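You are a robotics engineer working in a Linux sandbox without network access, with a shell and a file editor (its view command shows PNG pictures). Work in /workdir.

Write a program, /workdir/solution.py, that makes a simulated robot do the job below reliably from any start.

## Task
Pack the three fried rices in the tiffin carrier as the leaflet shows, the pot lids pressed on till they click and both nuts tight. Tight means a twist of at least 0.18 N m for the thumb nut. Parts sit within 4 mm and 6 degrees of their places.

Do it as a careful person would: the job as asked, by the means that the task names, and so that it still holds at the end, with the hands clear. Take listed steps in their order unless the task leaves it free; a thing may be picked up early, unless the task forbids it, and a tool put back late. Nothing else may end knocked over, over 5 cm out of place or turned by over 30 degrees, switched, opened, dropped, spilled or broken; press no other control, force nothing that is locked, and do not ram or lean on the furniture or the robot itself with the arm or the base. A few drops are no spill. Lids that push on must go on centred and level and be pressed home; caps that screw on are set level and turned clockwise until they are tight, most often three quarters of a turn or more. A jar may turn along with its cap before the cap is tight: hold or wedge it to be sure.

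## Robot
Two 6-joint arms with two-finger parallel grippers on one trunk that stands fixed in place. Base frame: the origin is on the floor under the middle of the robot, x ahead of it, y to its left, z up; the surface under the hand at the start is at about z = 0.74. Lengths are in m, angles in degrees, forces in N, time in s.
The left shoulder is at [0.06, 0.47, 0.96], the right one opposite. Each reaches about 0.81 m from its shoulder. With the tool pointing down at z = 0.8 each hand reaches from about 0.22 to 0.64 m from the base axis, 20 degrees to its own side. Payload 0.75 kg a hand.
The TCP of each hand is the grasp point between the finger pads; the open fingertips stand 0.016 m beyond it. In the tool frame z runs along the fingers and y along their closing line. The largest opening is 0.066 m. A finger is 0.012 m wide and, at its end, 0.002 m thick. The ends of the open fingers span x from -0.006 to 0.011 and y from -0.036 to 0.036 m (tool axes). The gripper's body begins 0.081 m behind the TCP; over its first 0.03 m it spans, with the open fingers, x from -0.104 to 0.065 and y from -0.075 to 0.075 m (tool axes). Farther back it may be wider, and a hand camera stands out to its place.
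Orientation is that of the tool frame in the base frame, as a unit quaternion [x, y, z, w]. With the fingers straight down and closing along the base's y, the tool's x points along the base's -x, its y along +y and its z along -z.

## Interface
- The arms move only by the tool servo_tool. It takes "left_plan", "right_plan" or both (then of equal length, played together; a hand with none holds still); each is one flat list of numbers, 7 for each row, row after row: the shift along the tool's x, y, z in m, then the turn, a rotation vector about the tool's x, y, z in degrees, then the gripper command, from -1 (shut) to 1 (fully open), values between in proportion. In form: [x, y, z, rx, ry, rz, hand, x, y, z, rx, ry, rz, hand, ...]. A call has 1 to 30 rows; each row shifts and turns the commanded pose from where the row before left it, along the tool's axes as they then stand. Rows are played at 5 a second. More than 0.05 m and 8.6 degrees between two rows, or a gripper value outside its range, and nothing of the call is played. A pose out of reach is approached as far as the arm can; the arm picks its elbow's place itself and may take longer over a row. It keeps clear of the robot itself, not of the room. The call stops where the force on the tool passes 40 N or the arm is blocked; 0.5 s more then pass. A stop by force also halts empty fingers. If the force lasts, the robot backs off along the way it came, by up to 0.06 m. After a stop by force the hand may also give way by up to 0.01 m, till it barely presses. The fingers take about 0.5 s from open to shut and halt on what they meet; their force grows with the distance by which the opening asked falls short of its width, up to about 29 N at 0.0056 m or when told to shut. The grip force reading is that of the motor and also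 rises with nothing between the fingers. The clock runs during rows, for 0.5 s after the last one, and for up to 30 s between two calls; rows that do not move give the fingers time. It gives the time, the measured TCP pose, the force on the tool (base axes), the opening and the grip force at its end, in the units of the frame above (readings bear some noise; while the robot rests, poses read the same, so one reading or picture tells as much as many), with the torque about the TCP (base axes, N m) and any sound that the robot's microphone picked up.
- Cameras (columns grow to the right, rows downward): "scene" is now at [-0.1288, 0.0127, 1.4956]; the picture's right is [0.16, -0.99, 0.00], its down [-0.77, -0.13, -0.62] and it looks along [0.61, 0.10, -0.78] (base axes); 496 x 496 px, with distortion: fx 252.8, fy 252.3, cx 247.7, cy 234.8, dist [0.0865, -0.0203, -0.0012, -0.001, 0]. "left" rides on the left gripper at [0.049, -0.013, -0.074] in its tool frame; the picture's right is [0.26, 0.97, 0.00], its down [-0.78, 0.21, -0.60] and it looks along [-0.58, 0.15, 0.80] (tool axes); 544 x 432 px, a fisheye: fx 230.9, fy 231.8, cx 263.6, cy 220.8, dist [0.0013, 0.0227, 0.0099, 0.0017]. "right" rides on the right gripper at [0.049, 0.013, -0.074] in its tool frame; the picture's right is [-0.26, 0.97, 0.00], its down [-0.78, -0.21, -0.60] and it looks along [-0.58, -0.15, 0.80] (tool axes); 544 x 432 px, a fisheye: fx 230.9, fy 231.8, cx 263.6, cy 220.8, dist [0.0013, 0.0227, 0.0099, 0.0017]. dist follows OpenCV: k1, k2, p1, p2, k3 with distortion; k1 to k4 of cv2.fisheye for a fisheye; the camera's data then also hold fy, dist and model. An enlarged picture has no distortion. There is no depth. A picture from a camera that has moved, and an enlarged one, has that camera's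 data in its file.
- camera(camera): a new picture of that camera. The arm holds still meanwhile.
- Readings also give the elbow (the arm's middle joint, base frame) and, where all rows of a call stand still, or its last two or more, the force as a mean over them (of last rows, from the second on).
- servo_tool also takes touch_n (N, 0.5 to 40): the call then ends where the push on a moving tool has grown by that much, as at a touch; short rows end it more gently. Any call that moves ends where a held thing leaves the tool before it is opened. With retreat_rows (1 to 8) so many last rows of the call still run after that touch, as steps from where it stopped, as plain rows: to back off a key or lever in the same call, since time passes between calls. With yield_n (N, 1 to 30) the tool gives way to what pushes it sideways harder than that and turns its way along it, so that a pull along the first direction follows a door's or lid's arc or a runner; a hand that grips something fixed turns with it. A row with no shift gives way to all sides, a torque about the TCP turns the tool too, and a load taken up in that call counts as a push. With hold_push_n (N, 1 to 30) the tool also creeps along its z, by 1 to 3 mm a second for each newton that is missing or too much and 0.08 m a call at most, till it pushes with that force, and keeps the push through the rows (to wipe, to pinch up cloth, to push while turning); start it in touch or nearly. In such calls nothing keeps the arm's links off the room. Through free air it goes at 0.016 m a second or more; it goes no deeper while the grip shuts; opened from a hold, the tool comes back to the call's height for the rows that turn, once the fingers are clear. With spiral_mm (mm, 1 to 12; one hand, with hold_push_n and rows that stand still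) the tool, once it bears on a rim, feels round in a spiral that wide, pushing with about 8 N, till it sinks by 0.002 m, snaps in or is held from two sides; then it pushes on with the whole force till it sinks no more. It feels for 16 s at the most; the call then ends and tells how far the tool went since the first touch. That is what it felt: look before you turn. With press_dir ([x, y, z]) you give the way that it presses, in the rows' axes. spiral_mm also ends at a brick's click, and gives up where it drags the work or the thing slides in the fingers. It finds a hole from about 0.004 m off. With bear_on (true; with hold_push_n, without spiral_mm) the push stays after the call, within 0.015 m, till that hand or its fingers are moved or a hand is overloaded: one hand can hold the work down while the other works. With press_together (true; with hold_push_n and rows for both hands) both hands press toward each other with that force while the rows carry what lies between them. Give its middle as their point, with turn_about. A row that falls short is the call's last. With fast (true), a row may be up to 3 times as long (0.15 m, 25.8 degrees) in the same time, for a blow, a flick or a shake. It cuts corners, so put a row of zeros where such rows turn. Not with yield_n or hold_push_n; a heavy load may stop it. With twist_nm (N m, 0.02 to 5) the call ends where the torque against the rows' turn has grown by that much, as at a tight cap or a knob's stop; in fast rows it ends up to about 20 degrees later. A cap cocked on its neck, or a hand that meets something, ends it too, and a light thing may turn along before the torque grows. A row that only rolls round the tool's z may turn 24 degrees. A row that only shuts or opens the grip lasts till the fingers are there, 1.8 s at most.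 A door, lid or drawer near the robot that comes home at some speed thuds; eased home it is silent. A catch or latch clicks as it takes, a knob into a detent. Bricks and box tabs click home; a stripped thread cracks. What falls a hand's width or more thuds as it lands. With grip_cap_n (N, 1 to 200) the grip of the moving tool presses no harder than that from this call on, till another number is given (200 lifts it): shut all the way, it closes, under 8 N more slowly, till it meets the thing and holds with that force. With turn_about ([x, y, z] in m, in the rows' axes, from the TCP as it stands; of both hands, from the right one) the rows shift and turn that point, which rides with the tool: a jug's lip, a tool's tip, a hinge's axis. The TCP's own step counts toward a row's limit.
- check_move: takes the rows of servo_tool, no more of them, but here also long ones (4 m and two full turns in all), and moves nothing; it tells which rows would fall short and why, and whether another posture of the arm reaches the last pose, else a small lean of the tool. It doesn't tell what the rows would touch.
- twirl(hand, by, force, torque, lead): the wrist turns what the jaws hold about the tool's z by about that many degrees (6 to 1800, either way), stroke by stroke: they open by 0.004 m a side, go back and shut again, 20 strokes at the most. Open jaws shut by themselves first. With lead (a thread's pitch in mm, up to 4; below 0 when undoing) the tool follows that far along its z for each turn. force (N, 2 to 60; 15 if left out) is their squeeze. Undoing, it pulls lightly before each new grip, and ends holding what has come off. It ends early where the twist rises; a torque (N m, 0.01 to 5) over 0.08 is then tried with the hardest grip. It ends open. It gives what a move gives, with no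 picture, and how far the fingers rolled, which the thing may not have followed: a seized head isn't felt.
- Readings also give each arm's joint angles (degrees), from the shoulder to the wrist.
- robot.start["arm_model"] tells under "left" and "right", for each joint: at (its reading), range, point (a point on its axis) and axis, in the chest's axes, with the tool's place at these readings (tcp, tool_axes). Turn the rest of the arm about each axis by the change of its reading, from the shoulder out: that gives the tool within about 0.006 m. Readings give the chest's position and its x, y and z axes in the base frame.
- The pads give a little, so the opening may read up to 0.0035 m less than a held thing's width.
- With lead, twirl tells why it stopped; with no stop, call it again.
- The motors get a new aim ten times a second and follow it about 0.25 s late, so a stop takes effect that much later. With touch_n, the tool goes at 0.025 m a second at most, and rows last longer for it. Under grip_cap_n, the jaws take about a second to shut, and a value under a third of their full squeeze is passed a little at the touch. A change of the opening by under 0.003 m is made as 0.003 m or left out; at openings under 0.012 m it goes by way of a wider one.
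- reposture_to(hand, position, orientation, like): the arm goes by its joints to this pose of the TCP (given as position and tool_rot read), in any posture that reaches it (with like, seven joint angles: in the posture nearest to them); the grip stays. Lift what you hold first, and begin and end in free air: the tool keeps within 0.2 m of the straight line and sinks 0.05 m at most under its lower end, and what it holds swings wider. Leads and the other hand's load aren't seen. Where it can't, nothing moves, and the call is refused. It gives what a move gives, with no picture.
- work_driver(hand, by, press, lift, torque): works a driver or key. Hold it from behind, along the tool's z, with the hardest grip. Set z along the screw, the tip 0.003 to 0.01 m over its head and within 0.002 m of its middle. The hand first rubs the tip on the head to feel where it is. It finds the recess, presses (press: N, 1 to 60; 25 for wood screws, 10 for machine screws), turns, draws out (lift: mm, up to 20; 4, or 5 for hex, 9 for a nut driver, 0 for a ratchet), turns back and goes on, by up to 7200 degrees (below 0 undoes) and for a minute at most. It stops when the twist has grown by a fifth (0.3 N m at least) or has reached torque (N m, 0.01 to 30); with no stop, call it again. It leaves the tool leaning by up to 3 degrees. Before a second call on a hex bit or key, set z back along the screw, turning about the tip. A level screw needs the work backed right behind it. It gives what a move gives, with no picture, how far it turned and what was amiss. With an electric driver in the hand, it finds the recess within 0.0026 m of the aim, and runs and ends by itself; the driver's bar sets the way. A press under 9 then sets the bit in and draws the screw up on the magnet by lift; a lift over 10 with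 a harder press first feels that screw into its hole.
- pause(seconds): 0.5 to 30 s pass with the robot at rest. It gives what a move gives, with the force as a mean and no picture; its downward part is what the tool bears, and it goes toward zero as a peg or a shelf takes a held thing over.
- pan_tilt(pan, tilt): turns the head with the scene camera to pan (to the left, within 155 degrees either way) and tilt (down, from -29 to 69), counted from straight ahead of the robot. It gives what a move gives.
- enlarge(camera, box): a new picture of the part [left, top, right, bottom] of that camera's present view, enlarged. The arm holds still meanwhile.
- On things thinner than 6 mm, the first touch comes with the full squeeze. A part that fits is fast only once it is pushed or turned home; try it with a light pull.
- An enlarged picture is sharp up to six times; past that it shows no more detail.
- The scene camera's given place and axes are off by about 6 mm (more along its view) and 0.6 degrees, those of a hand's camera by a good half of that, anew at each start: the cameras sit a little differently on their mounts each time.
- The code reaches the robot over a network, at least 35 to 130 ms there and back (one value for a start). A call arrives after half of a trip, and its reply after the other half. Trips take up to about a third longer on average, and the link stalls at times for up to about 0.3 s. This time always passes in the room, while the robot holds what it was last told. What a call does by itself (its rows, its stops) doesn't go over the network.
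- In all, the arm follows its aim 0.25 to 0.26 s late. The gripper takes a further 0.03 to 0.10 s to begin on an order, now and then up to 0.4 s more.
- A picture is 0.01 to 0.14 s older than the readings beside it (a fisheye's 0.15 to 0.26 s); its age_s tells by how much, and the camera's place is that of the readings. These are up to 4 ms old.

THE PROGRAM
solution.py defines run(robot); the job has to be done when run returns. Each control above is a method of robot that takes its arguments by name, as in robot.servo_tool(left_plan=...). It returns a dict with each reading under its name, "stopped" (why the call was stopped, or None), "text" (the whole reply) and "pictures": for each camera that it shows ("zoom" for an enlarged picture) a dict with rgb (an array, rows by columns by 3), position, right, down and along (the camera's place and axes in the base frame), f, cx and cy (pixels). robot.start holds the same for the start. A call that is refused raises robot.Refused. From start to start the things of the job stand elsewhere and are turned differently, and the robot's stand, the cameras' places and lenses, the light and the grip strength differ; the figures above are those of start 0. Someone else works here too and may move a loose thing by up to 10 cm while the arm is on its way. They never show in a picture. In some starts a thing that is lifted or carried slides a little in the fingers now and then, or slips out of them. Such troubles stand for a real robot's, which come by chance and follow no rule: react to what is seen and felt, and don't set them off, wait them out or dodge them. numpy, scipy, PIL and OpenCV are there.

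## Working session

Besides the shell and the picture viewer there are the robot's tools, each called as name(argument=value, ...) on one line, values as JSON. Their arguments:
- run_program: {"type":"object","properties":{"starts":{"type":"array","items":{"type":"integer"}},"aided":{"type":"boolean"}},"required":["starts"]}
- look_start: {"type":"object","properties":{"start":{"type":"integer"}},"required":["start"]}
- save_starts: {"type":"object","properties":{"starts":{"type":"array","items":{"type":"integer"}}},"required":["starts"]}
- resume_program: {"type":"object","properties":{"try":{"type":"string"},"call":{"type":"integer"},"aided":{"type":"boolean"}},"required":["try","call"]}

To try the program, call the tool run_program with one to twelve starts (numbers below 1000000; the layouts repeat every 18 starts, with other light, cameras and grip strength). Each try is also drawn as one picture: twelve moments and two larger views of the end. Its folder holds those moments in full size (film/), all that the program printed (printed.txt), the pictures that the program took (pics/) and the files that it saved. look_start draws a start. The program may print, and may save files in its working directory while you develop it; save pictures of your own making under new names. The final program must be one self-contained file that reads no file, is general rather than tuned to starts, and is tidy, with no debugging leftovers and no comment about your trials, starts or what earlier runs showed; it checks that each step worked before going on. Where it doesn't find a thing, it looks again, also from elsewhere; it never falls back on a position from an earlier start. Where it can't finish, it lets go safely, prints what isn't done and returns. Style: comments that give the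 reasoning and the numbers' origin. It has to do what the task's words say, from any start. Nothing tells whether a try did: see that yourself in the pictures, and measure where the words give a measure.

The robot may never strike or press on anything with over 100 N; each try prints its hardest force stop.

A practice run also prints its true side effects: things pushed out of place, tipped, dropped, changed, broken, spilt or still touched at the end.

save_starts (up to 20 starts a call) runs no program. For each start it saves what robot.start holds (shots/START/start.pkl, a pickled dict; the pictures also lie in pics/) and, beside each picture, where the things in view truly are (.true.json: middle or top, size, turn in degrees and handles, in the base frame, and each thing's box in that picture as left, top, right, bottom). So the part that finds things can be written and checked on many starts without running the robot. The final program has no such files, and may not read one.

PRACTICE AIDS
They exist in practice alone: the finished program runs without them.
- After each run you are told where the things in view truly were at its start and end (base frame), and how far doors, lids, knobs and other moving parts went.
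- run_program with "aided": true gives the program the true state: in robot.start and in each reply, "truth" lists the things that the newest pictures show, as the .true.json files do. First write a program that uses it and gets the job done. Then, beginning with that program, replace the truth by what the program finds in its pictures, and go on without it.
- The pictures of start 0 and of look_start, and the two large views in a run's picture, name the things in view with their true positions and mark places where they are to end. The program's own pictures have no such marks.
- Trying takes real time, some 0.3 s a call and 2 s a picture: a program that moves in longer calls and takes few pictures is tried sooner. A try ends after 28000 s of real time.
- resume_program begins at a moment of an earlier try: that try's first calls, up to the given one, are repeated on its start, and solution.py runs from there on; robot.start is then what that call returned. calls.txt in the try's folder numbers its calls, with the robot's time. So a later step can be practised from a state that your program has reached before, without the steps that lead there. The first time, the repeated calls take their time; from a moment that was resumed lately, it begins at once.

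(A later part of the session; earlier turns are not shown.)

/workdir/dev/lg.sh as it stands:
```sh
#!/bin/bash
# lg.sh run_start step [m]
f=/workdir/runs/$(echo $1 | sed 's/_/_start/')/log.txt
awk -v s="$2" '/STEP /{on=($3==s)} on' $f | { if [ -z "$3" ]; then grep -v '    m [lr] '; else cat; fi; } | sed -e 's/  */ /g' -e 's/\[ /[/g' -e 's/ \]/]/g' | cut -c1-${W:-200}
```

View /workdir/tmp/a.png

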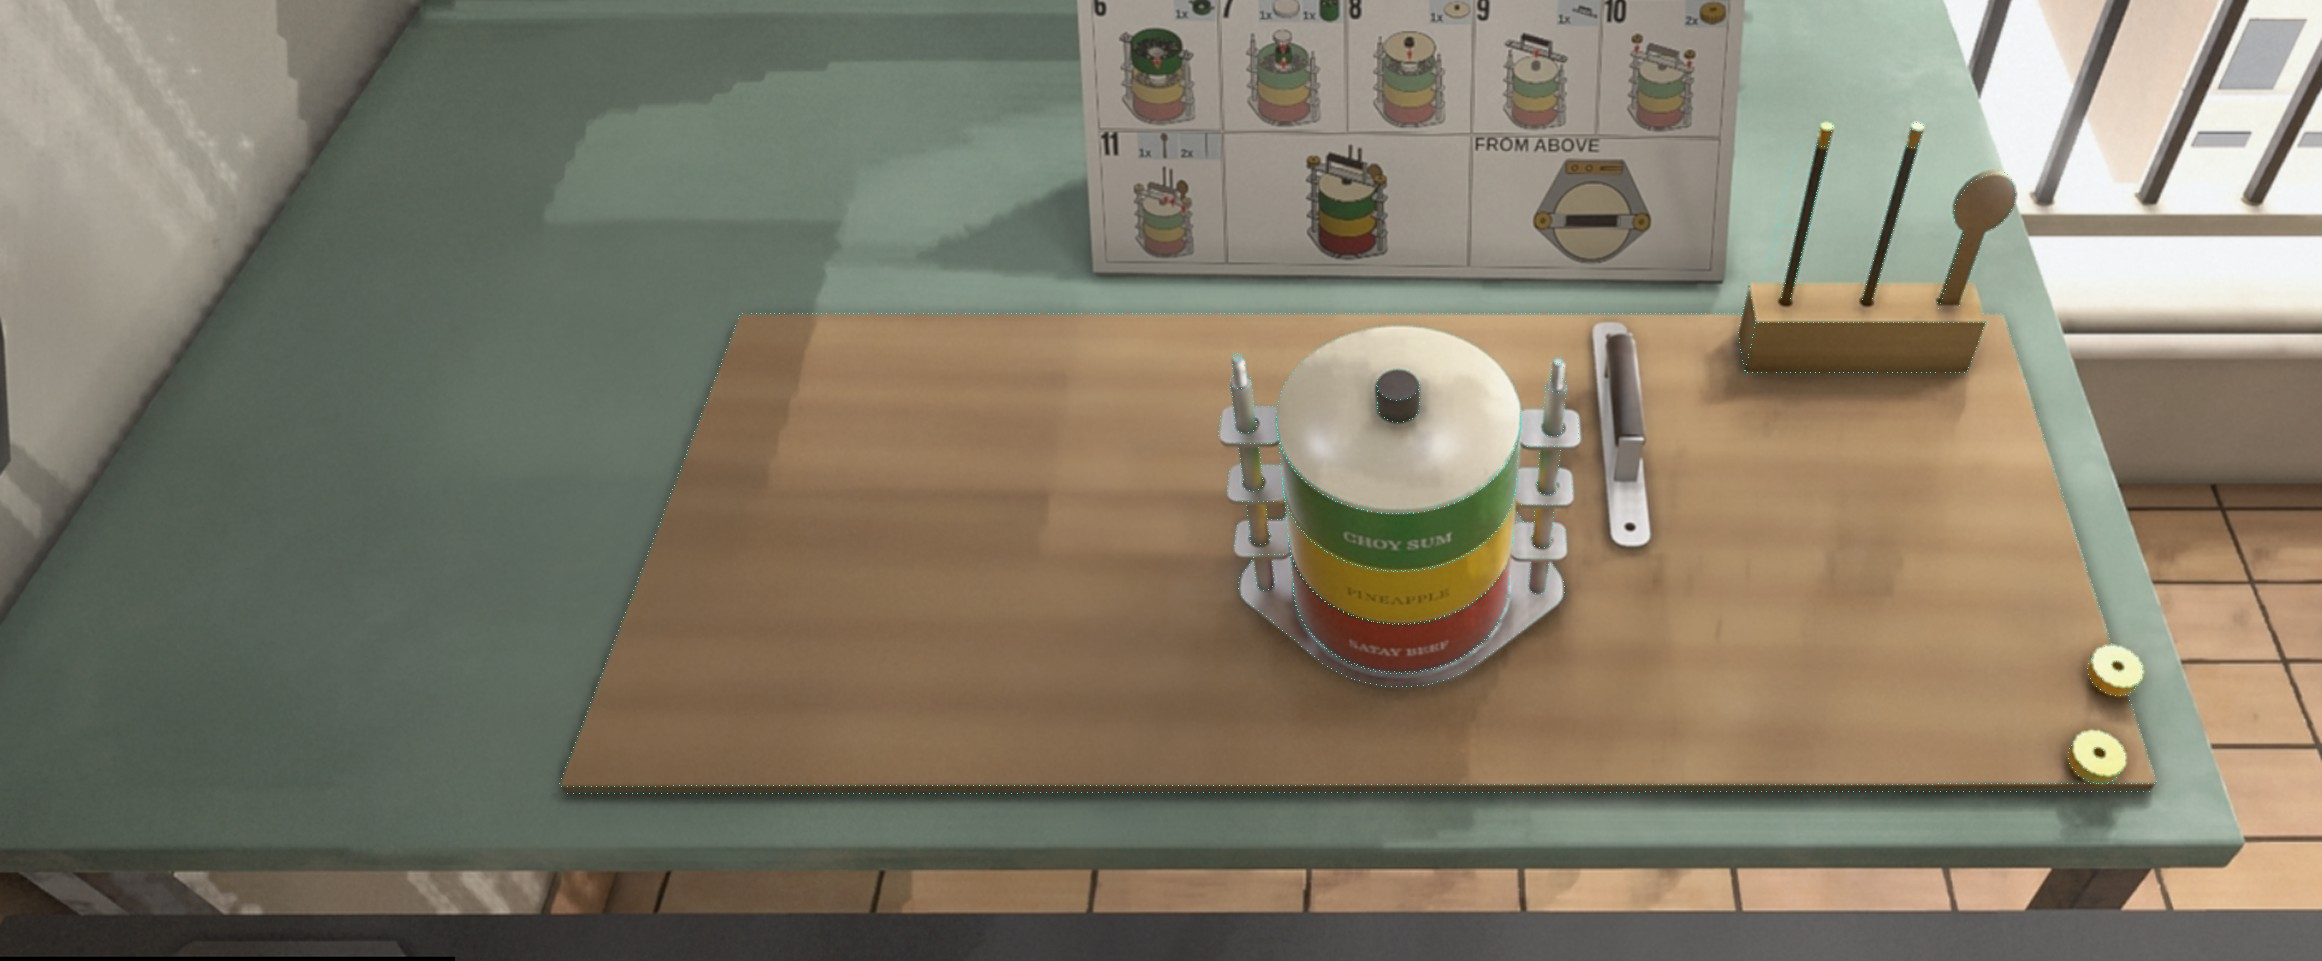

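```bash
cd /workdir && cat dev/t12.py; ls dev; cat src/25_parts.py | sed -n 140,200p; cat src/30_vision.py
```

```text
"""finder on stored panoramas: t12.py run:n[:kind,..] (n=1: first survey against the truth)"""
exec(open('/workdir/dev/fake.py').read());np.set_printoptions(precision=0,suppress=True)
Cell.find_mount=staticmethod(lambda arm,v:0)
_best=Finder.best
def best(s,t,o,g):
    t0=time.time();r=_best(s,t,o,g);t.sure=r;t.took=time.time()-t0;return r
Finder.best=best
ims=[]
for a in sys.argv[1:]:
    run,n,*ks=a.split(':');st=int(run.split('_')[1]);d=pickle.load(open(f'/workdir/runs/{run.replace("_","_start")}/pano{n}.pkl','rb'));v=View(d);r=Fake(st%18);c=Job(r)
    if not d.get('things'):
        b=find_board(v);c.set_board(b);c.things.append(b);f=Finder(v,b.T);c.seek(f)
        tr=r.start['truth'];off=np.mean([[t for t in c.things if t.kind=='lid'][0].p[:2]-[u for u in tr if u['name']=='carrier lid'][0]['centre'][:2]],0);out=[]
        for t in c.things[2:]:
            u=min([u for u in tr if (KIND.get(u['name']) or KIND.get(u['name'].split()[-1]))==t.kind],key=lambda u:norm(u['centre'][:2]-t.middle[:2]));e=(t.middle[:2]-off-u['centre'][:2])*1e3
            if t.kind=='nut' or norm(e)>8 or abs(deg(tilt_of(t.T))-u['tilt'])>8: out.append(f"{t} {t.sure:.2f} {e} t{deg(tilt_of(t.T)):.0f}/{u['tilt']} z{t.p[2]*1e3:.0f}")
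        for t in [t for t in c.things+c.missing if t.kind=='nut' and t.sure<.6]:
            u=v.project(t.middle[None])[0];ims.append(draw(v,[t],c.things,3,4,crop=[u[0]-60,u[1]-50,u[0]+60,u[1]+50]))
        print(a,'missing',[(t,round(t.sure,2)) for t in c.missing],*out,sep=' | ',flush=True)
    else:
        c.things=[]
        for k,col,T,lev,inc in d['things']:
            t=Thing(k,T,colour=col);t.level=lev;c.things.append(t);c.carrier+=[t]*inc
        c.carrier.sort(key=lambda t:t.kind!='frame');c.set_board([t for t in c.things if t.kind=='board'][0])
        for t in c.things:
            for m in c.missing:
                if (m.kind,m.colour)==(t.kind,t.colour): c.missing.remove(m);break
        f=Finder(v,c.board.T);c.check_map(f,None);c.lost|=set(c.missing);M=list(c.missing);c.seek(f)
        print(a,*[f"{t} {t.sure:.2f} {t.p*1e3} t{deg(tilt_of(t.T)):.0f} {t.took:.0f}s" for t in M],sep=' | ',flush=True)
        for t in M:
            u=v.project(t.middle[None])[0];ims.append(draw(v,[t],c.things,2,4,crop=[u[0]-130,u[1]-110,u[0]+130,u[1]+110]))
if ims: sheet(ims,'/workdir/tmp/a.png',3)
b1.py
bundle.py
d0.py
d1.py
d2.py
d3.py
dims.py
dims2.py
e3.py
e4.py
ed.py
env.py
err.py
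f1.py
f2.py
f3.py
f4.py
fake.py
g1.py
h.py
h_old.py
id1.py
id2.py
id3.py
id4.py
id5.py
id6.py
id7.py
kin.py
lg.sh
mk.sh
n1.py
n2.py
n3.py
n4.py
n5.py
names.py
nl.py
plot.py
replay.py
shapes_param.py
t1.py
t10.py
t11.py
t12.py
t13.py
t2.py
t3.py
t4.py
t5.py
t6.py
t7.py
t8.py
t9.py
top.py
util.py
x1.py
x2.py
x3.py
x4.py
x5.py
x6.py


@lru_cache(None)
def fingers(opening):
    """The fingers and their rail in the tool frame, at an opening in mm. They are
    wedges, whose inner faces part by 6 degrees each behind the tips."""
    s = Shape(0.5)
    for k in BOTH:
        def finger(*corners):
            return [[x, k * (opening / 2 + y), z] for x, y, z in corners]
        s.line(*finger((7.7, 0, 16), (-0.6, -0.1, 15.6)))
        s.line(*finger((-1.7, 0.06, 14), (-23.1, 6.08, -45)))
        s.line(*finger((8.7, 2.03, 16), (15.8, 18.05, -20)))
        s.line(*finger((1.6, 2.08, -4), (-13.3, 6.22, -45)))
        s.line(*finger((2.9, 2.15, -4), (8.3, 5.06, -32)))
        s.hull(finger((8, 0, 16), (-1, 0, 16), (8.7, 2, 16), (-1, 2, 16), (18, 5.6, -38), (19, 26, -38),
                      (-26, 7.5, -56), (-20, 26, -56), (18, 7.5, -56)))
        s.hull(finger(*[(x, y, z) for x, z in ((18, -38), (27, -45), (27, -53), (20, -60), (20, -81), (-26, -81), (-26, -56))
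                        for y in ((16 - z) * 0.105, 27)]))
    s.box((-30, 26), (-75, 75), (-95, -81))
    return s


def make_body():
    """The rest of the hand in the tool frame."""
    s = Shape()
    s.box((-30, 30), (-75, 75), (-95, -81))             # the rail
    s.box((-45, 30), (-32, 32), (-215, -95))            # motor and wrist
    s.box((-110, -45), (-22, 22), (-140, -88))          # a mount on the far side
    s.box((30, 66), (-26, 26), (-105, -72))             # the hand camera
    return s


BODY = make_body()


class Thing:
    """A shape at a pose in the base frame."""

    def __init__(self, kind, T, shape=None, colour=None):
        self.kind, self.T, self.colour = kind, T, colour
        self.shape = shape or SHAPES[kind]
        self.level = True       # known to stand flat, so that only its place and turn are in doubt

    def __repr__(self):
        return f"{self.colour} {self.kind}" if self.colour else self.kind

    @property
    def p(self):
        return self.T[:3, 3]

    @property
    def middle(self):
        return apply(self.T, self.shape.middle)

    @property
    def cloud(self):
        return apply(self.T, self.shape.cloud)
# ---------------------------------------------------------------- pictures
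# Changes are taken relative to the brightness, so that an edge's strength does not
# depend on the light. Colour counts more than brightness, which shadows change too.
TONE = np.array([[0.33, 1.1, 0.45], [0.34, -1.1, 0.45], [0.33, 0, -0.9]], np.float32)
EDGE = 0.03     # relative change per pixel that counts as half an edge


class View:
    """A picture with its camera. T is the camera's pose: right, down, along, place."""

    def __init__(self, picture, T=None):
        self.rgb = np.asarray(picture["rgb"])
        self.height, self.width = self.rgb.shape[:2]
        self.f = np.array([picture["f"], picture.get("fy", picture["f"])])
        self.centre = np.array([picture["cx"], picture["cy"]]) - PIXEL_ORIGIN
        self.model, self.dist = picture.get("model"), picture.get("dist")
        axes = np.column_stack([picture[k] for k in ("right", "down", "along")])
        self.T = pose(picture["position"], Rotation.from_matrix(axes).as_matrix()) if T is None else T
        self.smooth = cv2.GaussianBlur(self.rgb.astype(np.float32), (0, 0), 0.8) + 14
        self.screens = []       # things that block this view alone
        self._maps = {}

    def project(self, points):
        c = (points - self.T[:3, 3]) @ self.T[:3, :3]
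        if self.model == "fisheye":
            rho = np.maximum(np.hypot(c[..., 0], c[..., 1]), 1e-9)
            a = np.arctan2(rho, c[..., 2])
            k, b = self.dist, np.minimum(a, 1.5) ** 2
            xy = c[..., :2] * (a * (1 + b * (k[0] + b * (k[1] + b * (k[2] + b * k[3])))) / rho)[..., None]
        else:
            xy = c[..., :2] / np.maximum(c[..., 2:], 1e-4)
            if self.dist is not None:
                k1, k2, p1, p2, _ = self.dist
                x, y = xy[..., 0], xy[..., 1]
                b = np.minimum(x * x + y * y, 3.0)
                g = 1 + b * (k1 + b * k2)
                xy = np.stack([x * g + 2 * p1 * x * y + p2 * (b + 2 * x * x),
                               y * g + 2 * p2 * x * y + p1 * (b + 2 * y * y)], -1)
        return xy * self.f + self.centre

    def shows(self, uv, margin=3):
        ok = ((uv >= margin) & (uv <= np.array([self.width, self.height]) - 1 - margin)).all(-1)
        if self.model == "fisheye":     # the lens draws a circle of 272 px radius
            ok &= norm(uv - self.centre, axis=-1) < 266 - margin
        return ok

    def edge_maps(self, reach):
        """Edge strength (0..255) for 8 directions of the normal, spread over an odd reach of pixels."""
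        if not self._maps:
            along = across = total = np.float32(0)
            for weights in TONE.T:
                tone = cv2.transform(cv2.log(self.smooth), weights[None])
                gx, gy = (cv2.Sobel(tone, -1, *d, scale=1 / 8) for d in ((1, 0), (0, 1)))
                along, across, total = along + gx * gx - gy * gy, across + 2 * gx * gy, total + gx * gx + gy * gy
            along, across, total = (cv2.GaussianBlur(m, (0, 0), 1.0) for m in (along, across, total + EDGE ** 2))
            shares = (cv2.addWeighted(along, np.cos(a), across, np.sin(a), 0) / total for a in np.arange(8) * np.pi / 4)
            self._maps[1] = np.array([cv2.convertScaleAbs(share.clip(0) ** 2, alpha=255) for share in shares])
        if reach not in self._maps:
            square = np.ones((reach, reach), np.uint8)
            self._maps[reach] = np.array([cv2.blur(cv2.dilate(m, square), square.shape) for m in self._maps[1]])
        return self._maps[reach]


def edge_way(normals):
    """Which of the edge maps belongs to each normal."""
    return np.rint(np.arctan2(normals[:, 1], normals[:, 0]) * 8 / np.pi).astype(int) % 8


def sample(image, uv):
    """Bilinear samples of an image at pixel places of shape (n, m, 2)."""
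    return cv2.remap(image, uv.astype(np.float32), None, cv2.INTER_LINEAR, borderMode=cv2.BORDER_REPLICATE)


class Freedom:
    """Things and views that may move together about centre, with covariance cov
    (shift in m, turn in rad, base axes)."""

    def __init__(self, members, centre, cov):
        self.members, self.centre = list(members), np.array(centre, float)
        values, vectors = np.linalg.eigh(np.diag(np.square(cov)) if np.ndim(cov) == 1 else cov)
        keep = values > 1e-14
        self.root = vectors[:, keep] * np.sqrt(values[keep])
        self.cov = self.root @ self.root.T


def spread(shift, turn):
    """Standard deviations for a Freedom from mm and degrees (one value or three)."""
    return np.r_[np.broadcast_to(shift, 3) * 1e-3, rad(np.broadcast_to(turn, 3))]


class Fit:
    """Moves things and cameras till the things' edges lie on the pictures' edges.

    The unknowns x are the Freedoms' twists in units of their standard deviations.
    """

    def __init__(self, views, things, freedoms, blockers=(), gap=4.0):
        self.views, self.things, self.freedoms, self.gap = views, list(things), freedoms, gap
        self.blockers = [b for b in blockers if b not in self.things]
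        self.start = {m: m.T for f in freedoms for m in f.members}
        self.cuts = np.cumsum([0] + [f.root.shape[1] for f in freedoms])
        self.x = np.zeros(self.cuts[-1])
        self.support, self.seen, self.score, self.near = {}, {}, 0.0, 0.0

    def move_to(self, x):
        self.x = x
        for member, T in self.start.items():
            for i, f in reversed(list(enumerate(self.freedoms))):
                if member in f.members:
                    T = twisted(T, f.root @ x[self.cuts[i]:self.cuts[i + 1]], f.centre)
            member.T = T

    def share(self, things):
        """The support of some things taken together."""
        return sum(self.support[t] * self.seen[t] for t in things) / max(sum(self.seen[t] for t in things), 1)

    def pick(self, gap, margin=3):
        """Choose edge points that each view can see, about gap pixels apart."""
        self.picked = []
        for view in self.views:
            eye, parts = view.T[:3, 3], []
            for k, thing in enumerate(self.things):
                if not any((thing in f.members) != (view in f.members) for f in self.freedoms) and self.freedoms:
                    continue
                P, D = thing.shape.edges(apply(inv(thing.T), eye))
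                W = apply(thing.T, P)
                uv = view.project(W)
                run = norm(view.project(W + D @ thing.T[:3, :3].T * thing.shape.step) - uv, axis=1)
                ok = view.shows(uv, margin)
                total = np.cumsum(np.minimum(run / gap, 1) * ok)
                keep = np.flatnonzero(np.diff(np.floor(total), prepend=0) > 0)
                parts.append((np.full(len(keep), k), P[keep], D[keep], W[keep]))
            if not parts:
                continue
            owner, P, D, W = (np.concatenate(a) for a in zip(*parts))
            free = np.ones(len(W), bool)
            for thing in self.things + self.blockers + view.screens:
                back = inv(thing.T)
                slack = 0.0003 if thing in self.things else -0.001
                free &= ~thing.shape.hides(apply(back, W), apply(back, eye), slack)
            if free.any():
                self.picked.append((view, owner[free], P[free], D[free]))

    def linearise(self):
        """For each view: pixels, normals, and how the pixels move with x."""
        poses = np.array([t.T for t in self.things])
        for view, owner, P, D in self.picked:
            R = poses[owner, :3, :3]
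            W = np.einsum("nij,nj->ni", R, P) + poses[owner, :3, 3]
            uv = view.project(W)
            G = np.stack([(view.project(W + e) - uv) / 1e-5 for e in np.eye(3) * 1e-5], -1)
            along = unit(np.einsum("nij,nj->ni", G, np.einsum("nij,nj->ni", R, D)))
            J = np.zeros((len(W), 2, len(self.x)))
            for i, f in enumerate(self.freedoms):
                sign = np.array([t in f.members for t in self.things], float)[owner] - (view in f.members)
                if sign.any():
                    full = np.concatenate([G, cross((W - f.centre)[:, None], G)], -1)
                    J[:, :, self.cuts[i]:self.cuts[i + 1]] = full @ f.root * sign[:, None, None]
            yield view, owner, uv, np.c_[-along[:, 1], along[:, 0]], J

    def search(self, tries=1500, points=350):
        """Coarse stage: random poses drawn from the prior, scored on spread edge
        maps, then drawn again closer and closer round the best ones."""
        self.pick(self.gap, margin=-20)
        data = list(self.linearise())
        if not data:
            return self
        rng = np.random.default_rng(0)
        skip = max(1, sum(len(d[2]) for d in data) // points)
        data = [(v, uv[::skip], edge_way(n[::skip]), J[::skip]) for v, _, uv, n, J in data]
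        J = np.concatenate([d[3] for d in data]).reshape(-1, len(self.x))
        power, modes = np.linalg.eigh(J.T @ J * 2 / len(J))
        pixels = np.sqrt(np.maximum(power, 1e-9))     # mean pixel travel per sigma of each mode
        count = 255 * len(J) / 2
        best, radius = np.zeros((1, len(self.x))), pixels.max()
        while True:
            reach = int(np.clip(radius / 2.5, 1, 9)) | 1
            steps = rng.standard_normal((tries, len(self.x))) * np.minimum(radius / pixels, 1.2) @ modes.T
            X = best[np.arange(tries) % len(best)] + steps
            X[:len(best)] = best
            score = -0.004 * ((X + self.x) ** 2).sum(1)
            for view, uv, way, J in data:
                at = (X.astype(np.float32) @ J.reshape(-1, len(self.x)).T.astype(np.float32)
                      + (uv.ravel() + 0.5).astype(np.float32)).astype(np.int32)
                u, v = at[:, 0::2].clip(0, view.width - 1), at[:, 1::2].clip(0, view.height - 1)
                score += view.edge_maps(reach).ravel()[(way * view.height + v) * view.width + u].sum(1) / count
            best = X[np.argsort(-score)[:max(4, int(min(radius, 10) * 4))]]
            if radius < 1.0:
                break
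            radius *= 0.5
            tries = max(400, tries * 2 // 3)
        self.move_to(self.x + best[0])
        return self

    def refine(self, widths=(3.0, 1.5, 0.8)):
        """Fine stage: pull each point onto an edge along its normal, by weights
        that narrow from round to round (widths in pixels)."""
        information = np.eye(len(self.x))
        for turn, width in enumerate(widths):
            if turn in (0, len(widths) - 1):
                self.pick(self.gap)
            data = list(self.linearise())
            if not data:
                self.support = {t: 0.0 for t in self.things}
                self.seen = {t: 0 for t in self.things}
                return self
            found = [edge_peaks(view, uv, n, int(2.5 * width) + 3) for view, _, uv, n, _ in data]
            place, strength = (np.concatenate(a) for a in zip(*found))
            A = np.concatenate([np.einsum("ni,nij->nj", n, J) for _, _, _, n, J in data])
            owner = np.concatenate([d[1] for d in data])
            # Neighbouring points err alike, so a thing's points count as 40 at most.
            share = np.minimum(1, 40 / np.bincount(owner).clip(1))[owner] ** 0.75
            dx = np.zeros(len(self.x))
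            for w in (width, width * 0.8, width * 0.6, width * 0.6):
                w = max(w, 0.6)
                like = strength * np.exp(-0.5 * ((place - (A @ dx)[:, None]) / w) ** 2)
                total = like.sum(1)
                weight = total / (total + 0.15) * share / 0.5 ** 2
                target = (like * place).sum(1) / (total + 1e-9)
                information = np.eye(len(self.x)) + A.T @ (A * weight[:, None])
                dx = np.linalg.solve(information, A.T @ (weight * target) - self.x)
            self.move_to(self.x + dx)
        miss = place - (A @ dx)[:, None]
        self.hit = (strength * np.exp(-0.5 * miss ** 2)).max(1)
        self.near = (strength * np.exp(-0.5 * (miss / 2.5) ** 2)).max(1).mean()
        self.normals = np.concatenate([d[3] for d in data])
        self.seen = {t: int((owner == k).sum()) for k, t in enumerate(self.things)}
        self.support = {t: self.hit[owner == k].sum() / max(self.seen[t], 1) for k, t in enumerate(self.things)}
        self.score = self.hit.mean()
        self.cov = np.linalg.inv(information)
        for i, f in enumerate(self.freedoms):
            part = slice(self.cuts[i], self.cuts[i + 1])
            f.cov = f.root @ self.cov[part, part] @ f.root.T
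        return self


def edge_peaks(view, uv, normals, reach):
    """The three strongest edges within reach pixels along each normal:
    their offsets and strengths (0..1)."""
    steps = np.arange(-reach - 2, reach + 3)
    line = uv[:, None] + normals[:, None] * steps[:, None]
    side = 1.5 * np.c_[normals[:, 1], -normals[:, 0]][:, None]
    left, middle, right = (sample(view.smooth, line + s * side) for s in (-1, 0, 1))
    profile = (left + middle + right) / 3
    level = profile[:, :-4] + profile[:, 4:]
    rise = profile[:, 2:] - profile[:, :-2]
    a, b, c, skew = (np.sqrt((((d / level) @ TONE) ** 2).sum(2)) for d in
                     (rise[:, :-2], rise[:, 1:-1], rise[:, 2:], (right - left)[:, 2:-2]))
    # skew is large where an edge crosses at an angle.
    strength = ((b > a) & (b >= c)) * b * b / (b * b + 1.3 * skew ** 2 + EDGE ** 2)
    place = steps[2:-2] + 0.5 * (a - c) / np.minimum(a - 2 * b + c, -1e-9)
    top = np.argsort(-strength, 1)[:, :3]
    return np.take_along_axis(place, top, 1).clip(-reach, reach), np.take_along_axis(strength, top, 1)
```

```bash
cd /workdir && W=190 dev/lg.sh 017_65 17 m | head -50; sed -n 1,140p src/25_parts.py
```

```text
[1978] STEP 17 the paddle
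[1978] FETCH paddle [82. -26. 4.] 0.084
[1978] GRAB right paddle [-0. -6.3 139.7] [0. 0. 1.]
[1978] q [9. 50. 51. 35. 71. -81.] lean 35.0
[1989] m l n28 e[-1.7 -0.6 -4.7][-1. -0.2 -0.1] F[-0.4 0. -1.7] w66.0 
[1993] m r n11 e[0.9 1.6 5.3][1.2 -0.1 0.1] F[1. -0.4 0.4] w23.7 
[1993] L205 r sc0.61 d[-0.1 -0.5 1.1][-0.1 0.2 -0.] | paddle 0.67/78 [6.2 -1.2 -0.6] y2.6 t4.5
[1995] m r n2 e[-0.4 -1.7 -10.1][0.3 1.2 -0.4] F[0.7 0.6 -2.4] w23.7 
[1996] m r n1 e[-0.3 -1.8 -0.2][0. 0. -0.2] F[-3.1 -0.5 -1.] w23.7 
[1996] L206 r sc0.61 d[-0.4 -0.1 -0.5][0.1 0. 0.2] | paddle 0.61/80 [0.4 -0.6 0.4] y-1.2 t5.4
[1998] m r n1 e[-0.3 -0. -0.2][-0.2 0.1 0.1] F[-1.8 -0.2 -1.5] w23.7 
[2000] m r n5 e[0.3 1.3 0.6][0.3 -0. 0.1] F[-5.7 -0.2 -1.1] w23.7 
[2002] m r n1 e[0.4 -0. 0.3][0. -0.1 0.] F[0.5 0.4 0.1] w23.7 
[2006] STOPPED stopped in row 8 (right hand): the held thing left the tool; the commanded pose is now the measured one
[2006] PRINT the paddle: the right arm: stopped in row 8 (right hand): the held thing left the tool; the commanded pose is now the measured one
[2006] FREE_HANDS
[2007] LOSE paddle
[2008] m r n3 e[-0.2 -0.3 -6.2][-0.1 0.4 0.1] F[5.7 0.3 0.8] w0.0 touch 
[2008] SURVEY None
[2014] m r n20 e[-1.3 1.1 2.1][0.5 -1.3 -0.2] F[-0.5 -0.3 1.1] w0.0 
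[2014] find paddle 0.75 [634.9 -267.9 749.] y-4 t0
[2014] cpu 4 missing []
[2014] FETCH paddle [82. -26. 4.] 0.084
[2014] GRAB right paddle [-0. -12. 135.7] [0. 0. 1.]
[2014] q [8. 52. 47. 35. 76. 95.] lean 35.0
[2025] m r n22 e[-1.9 -0.9 -19.][-0.5 1.7 0.2] F[-8.9 0.3 -3.4] w24.0 
[2025] L207 r sc0.65 d[6. 0.8 -0.1][0.2 0.1 -0.1] | paddle 0.37/48 [3.4 1.2 0.5] y4.5 t2.2
[2027] m r n2 e[-0.4 0.3 -3.7][-0.1 0.4 0.3] F[7.4 0.6 0.8] w24.0 
[2027] L208 r sc0.69 d[-0.4 -0.3 0.3][0. 0.1 0.] | paddle 0.68/38 [0.7 -0.1 0.2] y3.1 t0.2
[2029] m r n1 e[0.1 -1.1 7.5][-0.2 -0.8 0.] F[6.6 0.2 1.2] w24.0 
[2030] m r n1 e[-1.4 0. 2.3][-0. -0. 0.1] F[-13.6 -0.6 -1.2] w24.0 
[2033] m r n5 e[0.2 0.2 -7.5][0. 0.4 0.] F[-5.7 0.4 -1.2] w24.0 
[2034] m r n1 e[1.1 0. 2.8][0.2 -0.3 0.2] F[-12.1 -0.5 -1.7] w24.0 
[2036] m r n1 e[0.1 0.1 -1.6][-0.1 0. -0.] F[-4.3 -0.3 -0.8] w24.0 
[2039] m r n6 e[-0.1 0. -3.9][-0.1 0.6 -0.3] F[4.1 -0.4 -1.2] w2.9 
[2039] L209 r sc0.66 d[1.8 -0.1 2.7][0.2 -0.3 -0.2] | held 0.67/52 [-1.1 -0.1 1.3] [-0.1 0.5 -0.1] @[238.1 -278.3 56.5] t0.9
[2043] m r n10 e[-0.8 0. -3.4][-0.8 -0.8 0.1] F[4. 4.3 0.6] w2.9 
[2043] WATCH left [0.5 -0. 0.8]
[2049] PRINT the paddle: the left arm: out of reach
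[2049] FREE_HANDS
[2052] m r n3 e[-1.7 -0.7 -1.1][-0.3 0.1 0.3] F[-0.1 0.4 -0.6] w2.9 touch 
[2052] SURVEY None
[2058] m l n22 e[2.4 1.5 -4.8][-1.1 -0.1 -0.3] F[2.9 0.6 0.4] w66.0 
[2064] m r n25 e[-1.4 0.7 0.8][1.3 -1.2 0.3] F[-1.4 2.1 -1.8] w2.9 
[2064] cpu 2 missing []
[2074] m r n26 e[0.2 -0.6 -12.7][-0.7 1. -0.2] F[8.2 6.3 6.3] w2.9 
[2074] WATCH left [0.5 -0. 0.8]
[2081] m l n25 e[-1.2 -0.1 -25.8][1.6 1.6 0.2] F[7.6 -5. -0.7] w66.0 
[2081] INSERT right [82. -26. 4.] [[0. 0. 0.]]
[2081] L210 r sc0.53 d[-3.1 2.4 -2.7][-0.8 -0.2 0.4] | frame 0.50/469 [2.2 2.8 0.1] y0.5 t0.1 | held 0.62/233 [-0.6 0.4 0.8] [0.2 0.3 -0.1] @[75.3 -30.8 71.7] t1.3
# ---------------------------------------------------------------- the parts
# All sizes are in mm, measured from close-up pictures. A part's origin is the middle of its underside.
ROD = 76        # the rods, and the holes for them, lie this far from the carrier's axis
BOTH = (-1, 1)


def make_tier():
    s = Shape()
    s.circle(60, 49.5)
    s.circle(57.1, 49.5)
    s.circle(60, 4.3)
    s.sides(60, 4.3, 60, 48)
    s.tube(60, 4.3, 49.5, bore=57.1)
    s.tube(59, 4.3, 26)                                 # the rice
    s.tube(55.5, 0, 4.3)                                # the foot
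    s.circle(21.4, 28)                                  # the well for the pot
    s.circle(19, 28)
    for k in BOTH:                                      # the lugs
        s.line([-12, k * 62, 43], [-12, k * 84, 43])
        s.line([12, k * 62, 43], [12, k * 84, 43])
        s.line([-8, k * 89, 43], [8, k * 89, 43])
        s.circle(5.5, 43, (0, k * ROD))
        s.box((-12, 12), (k * 59, k * 89), (40, 43))
    return s


def make_pot():
    s = Shape()
    s.cylinder(18, 1.5, 34)
    s.circle(16.5, 34)
    s.tube(16.5, 0, 1.5)
    return s


def make_cap():
    s = Shape()
    s.cylinder(20.6, 0, 9.6)
    return s


def make_lid():
    s = Shape()
    s.cylinder(60, 5.5, 8.8)
    s.tube(55.5, 0, 5.5)
    s.tube(35, 8.8, 11.5)
    s.cylinder(10.3, 13.6, 29.6)                        # the knob
    return s


def make_frame():
    s = Shape()
    s.circle(60.3, 7.1)
    s.circle(56.4, 7.1)
    s.outline([(0, 0, 66.3), (0, -ROD, 15.2), (90.8, -41.5, 4), (90.8, 41.5, 4), (0, ROD, 15.2)], 3.7)
    s.tube(66, 0, 3.7)
    for k in BOTH:
        at = (0, k * ROD)
        s.tube(15, 0, 3.7, at)
        s.cylinder(5, 4, 171, at)
        s.sides(2.9, 172, 2.9, 186, at)                 # the threaded tip
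        s.circle(1.9, 188, at)
        s.tube(2.9, 171, 187.5, at)
        s.line([82 + k * 9, -39, 70], [82 + k * 9, 39, 70])
        s.line([77, k * 43, 70], [87, k * 43, 70])
    s.line([73, -39, 4], [73, 39, 4])                   # the cutlery holder
    s.box((73, 91), (-43, 43), (0, 70))
    s.circle(4.2, 70, (82, 30))
    s.circle(4.2, 70, (82, 8))
    s.line([79.4, -32.6, 70], [84.6, -32.6, 70], [84.6, -19.4, 70], [79.4, -19.4, 70], [79.4, -32.6, 70])
    return s


def make_handle():
    s = Shape()
    s.outline([(0, -78, 11), (0, 78, 11)], 3.8)
    s.box((-11, 11), (-84, 84), (0, 3.8))
    for k in BOTH:
        s.circle(3.2, 3.8, (0, k * ROD))
        s.line([-7, k * 42.4, 4], [-7, k * 42.4, 41], [7, k * 42.4, 41], [7, k * 42.4, 4])
        s.box((-7, 7), (k * 40, k * 42.4), (3.8, 41))
    s.box((-7.5, 7.5), (-40, 40), (29.5, 44.5))         # the grip
    return s


def make_nut():
    s = Shape(0.6)
    s.cylinder(13, 5.5, 14)
    s.circle(3.1, 0)
    s.circle(3.1, 14)
    s.cylinder(6.8, 0, 5.5)
    return s


def make_stick():
    s = Shape()
    s.sides(1.5, 0, 2.8, 30)
    s.sides(2.8, 30, 3.5, 180)
    s.circle(1.5, 0)
    s.circle(3.5, 168)                                  # the brass end
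    s.circle(3.5, 180)
    s.tube(1.5, 0, 20)
    s.tube(2.4, 20, 90)
    s.tube(3, 90, 180)
    return s


def make_paddle():
    s = Shape()
    blade = np.array([[0, 17 * np.sin(a), 128 - 23 * np.cos(a)] for a in np.linspace(0.37, 2 * np.pi - 0.37, 20)])
    faces = [blade + [2 * k, 0, 0] for k in BOTH]
    for face, k in zip(faces, BOTH):
        s.line([2 * k, 6, 0], *face, [2 * k, -6, 0])
    s.box((-2, 2), (-6, 6), (0, 149))
    s.hull(np.vstack(faces))
    return s


def make_board():
    """The board with its cutlery rack. The origin is the middle of its top."""
    s = Shape(3)
    s.line([-170, -410, 0], [170, -410, 0], [170, 410, 0], [-170, 410, 0], [-170, -410, 0])
    s.line([-170, -410, -8], [-170, 410, -8])
    s.box((-170, 170), (-410, 410), (-9, 0))
    corners = [(118, -375), (152, -375), (152, -235), (118, -235), (118, -375)]
    for z in (0, 45):
        s.line(*[[x, y, z] for x, y in corners])
    for x, y in corners[:4]:
        s.line([x, y, 0], [x, y, 45])
    s.box((118, 152), (-375, -235), (0, 45))
    return s


SHAPES = {"tier": make_tier(), "pot": make_pot(), "cap": make_cap(), "lid": make_lid(), "frame": make_frame(),
          "handle": make_handle(), "nut": make_nut(), "stick": make_stick(), "paddle": make_paddle(),
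          "board": make_board()}

CUTLERY, SMALL = ("stick", "paddle"), ("pot", "cap", "nut")

TIPS = np.array([3.5, 0, 16]) * MM      # the middle of the fingertips in the tool frame
```

```bash
cd /workdir && for s in 13 14 15 16 17; do W=190 dev/lg.sh 018_73 $s | grep -v SOUND | head -40; done
```

```text
[694] STEP 13 the left nut
[694] FETCH nut [0. 76. 174.8] 0.032
[694] SET_ASIDE nut [268.2 -48. 749.]
[694] GRAB right nut [7.6 4.4 21.4] [0. 0. 1.]
[694] q [34. 19. 134. 2. 47. 3.] lean 20.0
[714] L91 r sc0.56 d[0.3 0.4 -1.5][0. -0.3 0.1] | nut 0.49/281 [0.1 -0.1 0.7] y-0.0 t0.0
[716] L92 r sc0.53 d[0.1 -0.1 0.8][0.1 0.1 -0.1] | nut 0.49/287 [0.1 0. -0.] y0.0 t0.1
[721] L93 r sc0.75 d[-0.3 0.4 0.3][-0.1 0. -0.1] | held 0.69/66 [0.3 0.2 0.2] [0.2 -1. -0.1] @[-171.2 -347.8 32.3] t1.7
[721] PUT_DOWN right [268.2 -48. 749.]
[726] L94 r sc0.75 d[-1.1 -1. -2.5][-0.1 -0.3 0.2] | held 0.73/66 [0.2 -0.2 1.] [-1. -0.8 -0.3] @[-145. -56.3 16.7] t1.3
[729] LET_GO right
[732] L95 r sc0.78 d[0.2 0.2 0.4][0.1 0. 0.] | nut 0.77/64 [1.7 2.5 0.6] y0.0 t0.0
[732] GRAB left nut [1.8 3. 22.] [0. 0. 1.]
[732] q [-68. 55. 56. -0. 68. -38.] lean 0.0
[751] L96 l sc0.65 d[0. 1.8 -0.3][-0.3 0.1 0.1] | nut 0.50/299 [1.2 0.7 -0.3] y0.0 t0.1
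[753] L97 l sc0.68 d[0.1 -0.1 -0.2][0.2 -0. -0.] | nut 0.53/325 [-0.7 0.4 1.9] y0.0 t0.2
[762] L98 l sc0.81 d[-0.5 0.4 0.3][-0.1 -0.1 -0.] | held 0.71/67 [0.3 0.2 -1.7] [-2.5 0.2 -0.] @[-140.9 -45.6 26.7] t2.7
[762] START_NUT left [0. 76. 174.8]
[767] WATCH right [0.4 0.1 0.9]
[776] L99 l sc0.55 d[2.1 -1.4 2.8][0.4 0.6 0.1] | frame 0.51/280 [1.2 0.6 0.4] y0.2 t0.1 | held 0.39/426 [0.1 1.1 -2.5] [0.1 0.3 0.4] @[2.4 74.4 206.6] t2.0
[780] gauge [-0.9 1. 21.3] t0.3
[785] gauge [-0.3 0.6 16.8] t0.3
[791] gauge [0.9 -0.3 19.2] t1.0
[797] gauge [-0. 0.8 16.4] t0.5
[803] gauge [0. -0.4 19.] t0.1
[809] gauge [-0.9 0.3 15.4] t0.7
[815] gauge [0.1 0.1 16.6] t0.2
[817] gauge [0.3 0.2 12.9] t0.6
[819] L100 l sc0.55 d[-0.1 0.5 -0.5][0.1 -0.1 -0.1] | frame 0.42/268 [0. 0.4 0.4] y0.1 t0.0 | held 0.40/409 [0. 1.9 -3.1] [1.4 0.4 0.3] @[1.7 75.6 197.1] t1.4
[822] gauge [-0.9 1. 22.3] t0.8
[828] gauge [-1.5 0.2 17.] t0.9
[832] gauge [-0.1 0.5 17.2] t1.0
[835] gauge [-0.1 0.4 10.5] t2.0
[837] gauge [0.6 0.9 6.1] t0.3
[837] LET_GO left
[848] SCREW_DOWN left nut [0. 76. 174.8]
[848] L101 l sc0.57 d[-0.9 -0.2 -0.2][-0.1 -0.2 0.2] | frame 0.37/175 [-0.5 -0.2 -0.5] y0.2 t0.0 | nut 0.54/319 [-1.5 0.9 2.4] y0.0 t1.8
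[873] L102 l sc0.48 d[0.4 0.2 -0.4][-0.1 -0.1 -2.2] | frame 0.38/103 [-1.7 -0.5 -0.1] y-1.6 t0.0 | nut 0.54/339 [-0.5 1.3 2.3] y-0.0 t3.9
[896] L103 l sc0.47 d[0.2 0.1 0.1][-0.1 0.3 -0.5] | frame 0.34/117 [-0.1 0.1 0.3] y-0.1 t0.0 | nut 0.53/339 [-0.7 1.7 2.8] y0.0 t3.0
[917] L104 l sc0.49 d[0.4 -0. 0.5][-0.1 -0. 0.] | frame 0.37/118 [1.3 0.1 0.2] y0.8 t0.1 | nut 0.51/339 [-0.6 1.9 2.9] y0.0 t2.3
[986] STEP 14 the right nut
[986] FETCH nut [0. -76. 174.8] 0.032
[986] GRAB right nut [3. 1.7 22.] [0. 0. 1.]
[986] q [24. 12. 142. 0. 26. -6.] lean 0.0
[998] L108 r sc0.66 d[-2.2 1.6 -2.2][0.3 0.1 -0.1] | nut 0.49/322 [-0.8 0.5 2.] y0.0 t0.0
[998] L109 r sc0.67 d[0.2 0. 0.3][0. 0. -0.] | nut 0.49/319 [0.1 -0. 0.4] y-0.0 t0.1
[1007] L110 r sc0.83 d[-0.1 0.1 0.5][-0.1 0.1 0.] | held 0.69/70 [-0. 0.3 -1.] [0.3 3.1 0.] @[-129.7 -375.3 29.2] t3.7
[1007] START_NUT right [0. -76. 174.8]
[1012] WATCH left [0.4 -0.1 0.9]
[1020] L111 r sc0.55 d[1.2 0.3 0.3][-0.2 -0.1 0.1] | frame 0.53/250 [1.5 -3. -0.2] y-1.6 t0.1 | held 0.41/428 [-0.7 0.4 0.4] [2.3 2.7 0.1] @[-0.2 -74.5 204.4] t1.5
[1023] gauge [-0.8 0.2 15.3] t3.2
[1029] gauge [1. -0.2 15.1] t3.4
[1035] gauge [0.3 0.2 14.7] t3.5
[1040] gauge [0.1 0.1 15.2] t3.7
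[1045] gauge [0.5 -0.8 20.2] t1.8
[1051] gauge [-0.3 0.5 17.9] t0.4
[1057] gauge [-0.1 -0.7 15.5] t0.4
[1064] gauge [-0.2 -0.3 8.1] t0.8
[1067] gauge [-0.5 -0.5 9.7] t1.4
[1067] LET_GO right
[1080] SCREW_DOWN right nut [0. -76. 174.8]
[1080] L112 r sc0.64 d[-0.2 -0.7 -0.][-0.2 0. 0.1] | frame 0.45/222 [0.3 -0.6 0.3] y0.5 t0.1 | nut 0.56/322 [1.8 -0.9 1.] y-0.0 t3.3
[1103] L113 r sc0.59 d[0.1 -0.2 0.6][0.2 0. -0.7] | frame 0.30/242 [0.3 0.1 -0.1] y-0.5 t0.1 | nut 0.57/332 [0.8 -0.7 1.] y-0.0 t3.0
[1124] L114 r sc0.45 d[1.6 0.2 -0.2][-0.2 -0. -0.6] | frame 0.22/246 [0.7 -0.5 0.2] y0.6 t0.1 | nut 0.54/331 [2.2 -0.9 0.8] y-0.0 t2.5
[1146] L115 r sc0.49 d[-1.1 0.1 0.][0. -0.1 -1.3] | frame 0.19/237 [1.7 -0.6 -0.] y-2.3 t0.1 | nut 0.57/330 [-0.3 -1.2 0.9] y-0.0 t2.9
[1167] L116 r sc0.50 d[-0.8 -0. 0.2][0. -0. -0.2] | frame 0.20/226 [-0.1 -0. 0.] y-0.3 t0.1 | nut 0.54/331 [0.3 -0.7 0.9] y-0.0 t3.0
[1188] STOPPED stopped in row 6 (right hand): the torque grew by the amount asked; the commanded pose is now the measured one
[1190] L117 r sc0.62 d[-0.1 0.1 -0.4][0.3 0.1 2.5] | frame 0.35/164 [-2.3 0.6 -0.4] y0.7 t0.1 | nut 0.53/331 [-1.9 -0.4 -0.1] y0.0 t1.9
[1209] TIGHTEN True [0.27, 0.27, 0.31, 0.27, 0.27, 0.26, 0.21, 0.21, 0.17, 0.2]
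[1210] L118 r sc0.59 d[-1.2 -0.2 -0.6][-0.2 -0.5 0.4] | frame 0.47/330 [-1.4 -0.9 -0.2] y-0.5 t0.1 | nut 0.57/335 [-0.9 -2.4 2.4] y0.0 t3.4
[1213] STEP 15 the first chopstick
[1213] FETCH stick [82. 30. 4.] 0.084
[1213] GRAB right stick [-6.3 0. 179.7] [0. 0. 1.]
[1213] q [35. 20. 96. -32. 39. 56.] lean 35.0
[1244] L119 r sc0.80 d[1.5 0.3 -0.7][-0. 0.6 -0.7] | stick 0.85/71 [-0.2 -0.1 0.3] y-0.0 t0.1
[1244] L120 r sc0.80 d[0.1 0. -0.][0.1 0. -0.1] | stick 0.84/71 [-0.1 -0. 0.1] y0.0 t0.0
[1252] L121 r sc0.80 d[0.3 0.1 0.2][-0. -0. -0.] | held 0.86/101 [-0.4 0. 0.9] [-0. -0.5 -0.] @[131.1 -219.6 56.2] t0.3
[1256] WATCH left [0.5 0. 0.8]
[1268] INSERT right [82. 30. 4.] [[0. 0. 0.]]
[1268] L122 r sc0.62 d[-2.8 0.2 0.2][0.1 -0.7 0.5] | frame 0.55/550 [-0.5 -0.3 -0.1] y1.4 t0.1 | held 0.78/311 [-1.9 -0.2 0.1] [-0.1 0.9 0.] @[84. 24. 85.8] t1.7
[1272] L123 r sc0.61 d[0. 0.7 0.7][0.1 -0.1 0.1] | frame 0.47/537 [0. -0.4 0.] y0.2 t0.1 | held 0.77/348 [-3.6 -0. 0.1] [-0.1 1.3 0.] @[82.7 29.5 75.2] t0.4
[1277] L124 r sc0.59 d[-0.5 -0.9 -0.1][-0.1 -0.1 -0.1] | frame 0.49/541 [-0.2 0.2 0.1] y0.1 t0.1 | held 0.71/314 [-3.4 -0.3 -0.1] [-0.1 1.5 0.] @[83. 28.5 60.5] t0.5
[1277] LOWER right [82. 30. 4.] 0
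[1283] LET_GO right
[1286] L125 r sc0.68 d[-0.3 0.2 -0.4][-0.1 0.1 -0.1] | stick 0.80/160 [0.9 1.7 0.6] y-0.1 t1.9
[1286] STEP 16 the second chopstick
[1286] FETCH stick [82. 8. 4.] 0.084
[1286] GRAB right stick [-6.1 1.6 179.7] [0. 0. 1.]
[1286] q [32. 19. 98. -37. 45. 70.] lean 35.0
[1317] L126 r sc0.80 d[4. -0.3 -1.2][-0.1 1.1 -0.1] | stick 0.86/69 [-0.2 -0.3 0.2] y0.0 t0.3
[1319] L127 r sc0.80 d[0.2 -0.2 -0.2][0.1 0.1 -0.] | stick 0.87/73 [-0.1 -0. 0.2] y0.0 t0.3
[1327] L128 r sc0.80 d[-0.1 -0.1 -0.][-0. 0.1 -0.] | held 0.87/99 [1.8 0.5 0.] [0.1 -0.7 -0.1] @[125.7 -273.8 54.6] t0.2
[1331] WATCH left [0.5 0. 0.8]
[1340] INSERT right [82. 8. 4.] [[0. 0. 0.]]
[1340] L129 r sc0.59 d[-2. 1.9 2.6][0.3 -1.2 0.4] | frame 0.42/469 [0.5 0. 0.1] y0.3 t0.1 | held 0.79/235 [0.6 0.6 -0.3] [0.3 -0.3 -0.1] @[83.6 6.7 89.7] t1.4
[1343] L130 r sc0.59 d[-0.3 -0.8 -1.6][-0.2 0.1 0.] | frame 0.42/474 [0. 0.2 0.1] y0.1 t0.1 | held 0.70/277 [1. 0.8 -0.5] [0.4 -0.4 -0.1] @[81.1 7.6 74.1] t0.3
[1349] L131 r sc0.58 d[-0.5 -0.4 0.6][-0.1 0. 0.] | frame 0.43/477 [-0.3 0.3 0.] y-0.1 t0.1 | held 0.74/231 [0.2 0. -0.5] [0.1 0. -0.] @[82.1 6.1 60.6] t0.8
[1349] LOWER right [82. 8. 4.] 0
[1356] LET_GO right
[1359] L132 r sc0.66 d[-0.3 0.2 0.5][0. -0.1 -0.1] | stick 0.72/118 [-0.4 -1.2 0.4] y0.1 t0.7
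[1359] STEP 17 the paddle
[1359] FETCH paddle [82. -26. 4.] 0.084
[1359] GRAB right paddle [-0. -4.4 139.9] [0. 0. 1.]
[1359] q [6. 29. 86. 31. 65. -98.] lean 28.0
[1376] L133 r sc0.77 d[1.4 -0.8 -0.5][0.1 0.3 -0.1] | paddle 0.73/191 [1.9 0.2 -0.2] y-1.6 t1.0
[1378] L134 r sc0.76 d[-0. -0. -0.2][-0. 0. 0.] | paddle 0.71/200 [0. -0. 0.3] y0.2 t1.1
[1386] L135 r sc0.76 d[-0.1 -0.3 0.5][-0. -0.1 -0.] | held 0.73/125 [0.4 -2. 0.6] [-0.6 -0.2 -0.9] @[125. -325.5 56.1] t1.3
[1391] WATCH left [0.5 -0. 0.8]
[1398] INSERT right [82. -26. 4.] [[0. 0. 0.]]
[1398] L136 r sc0.56 d[1. 0.8 2.9][-0.2 0. 0.3] | frame 0.41/667 [0.7 0.1 -0.7] y-1.3 t0.1 | held 0.78/490 [0.4 0.8 -0.1] [0.3 -0.2 0.1] @[83. -23.5 78.6] t0.5
[1406] L137 r sc0.55 d[-0.6 -0.3 -3.7][0.3 -0. 0.] | frame 0.36/739 [-0. -0.1 -0.5] y0.1 t0.1 | held 0.78/494 [0.9 0.6 0.5] [0.1 -0.4 0.1] @[81.3 -25. 59.6] t0.3
[1406] LOWER right [82. -26. 4.] 0
[1414] LET_GO right
[1418] L138 r sc0.62 d[0.3 -0.1 -0.4][-0.1 0.1 -0.3] | paddle 0.79/117 [-0.6 -0.5 0.8] y-0.0 t0.4
[1432] PRINT The carrier is packed.
```

```bash
cd /workdir && grep -H TIGHTEN runs/01[5-8]*/log.txt | sed 's/runs.//;s/.log.txt//' | cut -c1-260; tail -5 runs/018_start73/printed.txt; ls runs/018_start73 | grep -v '^L'
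```

```text
017_start165:[1168] TIGHTEN True [0.14, 0.11, 0.14, 0.14, 0.17, 0.16, 0.16, 0.19, 0.2, 0.24, 0.26, 0.31, 0.3, 0.3, 0.33]
017_start54:[1366] TIGHTEN True [0.2, 0.19, 0.13, 0.12, 0.13, 0.2, 0.24, 0.33]
017_start54:[1764] TIGHTEN True [0.37]
017_start58:[1126] TIGHTEN True [0.14, 0.23, 0.27, 0.26, 0.29, 0.35]
017_start58:[1439] TIGHTEN True [0.24, 0.27, 0.31, 0.37]
017_start61:[1143] TIGHTEN True [0.11, 0.17, 0.18, 0.12, 0.18, 0.2, 0.18, 0.23, 0.21, 0.21, 0.22, 0.28, 0.22, 0.33]
017_start61:[1457] TIGHTEN True [0.14, 0.14, 0.1, 0.09, 0.18, 0.26, 0.24, 0.28, 0.26, 0.3, 0.31, 0.36]
017_start62:[1716] TIGHTEN True [0.2, 0.19, 0.08, 0.18, 0.13, 0.0, 0.14, 0.22, 0.27, 0.34]
017_start65:[1345] TIGHTEN True [0.28, 0.32, 0.36]
017_start65:[1638] TIGHTEN True [0.31, 0.27, 0.27, 0.25, 0.21, 0.23, 0.11, 0.18, 0.2, 0.14, 0.09, 0.04, 0.1, 0.24, 0.29, 0.32, 0.36]
017_start67:[1800] TIGHTEN True [0.32, 0.31, 0.35]
017_start67:[2861] TIGHTEN True [0.24, 0.29, 0.27, 0.28, 0.24, 0.24, 0.19, 0.15, 0.15, 0.15, 0.12, 0.12, 0.32, 0.33]
017_start77:[1101] TIGHTEN True [0.3, 0.35]
018_start73:[981] TIGHTEN True [0.25, 0.23, 0.27, 0.23, 0.2, 0.17, 0.13, 0.08, 0.15, 0.06, 0.05, 0.18, 0.26, 0.33]
018_start73:[1209] TIGHTEN True [0.27, 0.27, 0.31, 0.27, 0.27, 0.26, 0.21, 0.21, 0.17, 0.2]
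0 troubles; The carrier is packed. ; real 4178 cpu 332 MB 242
P1.jpg
calls.txt
end.jpg
film
film.png
log.pkl
log.txt
pano1.pkl
pics
printed.txt
solution.py
```

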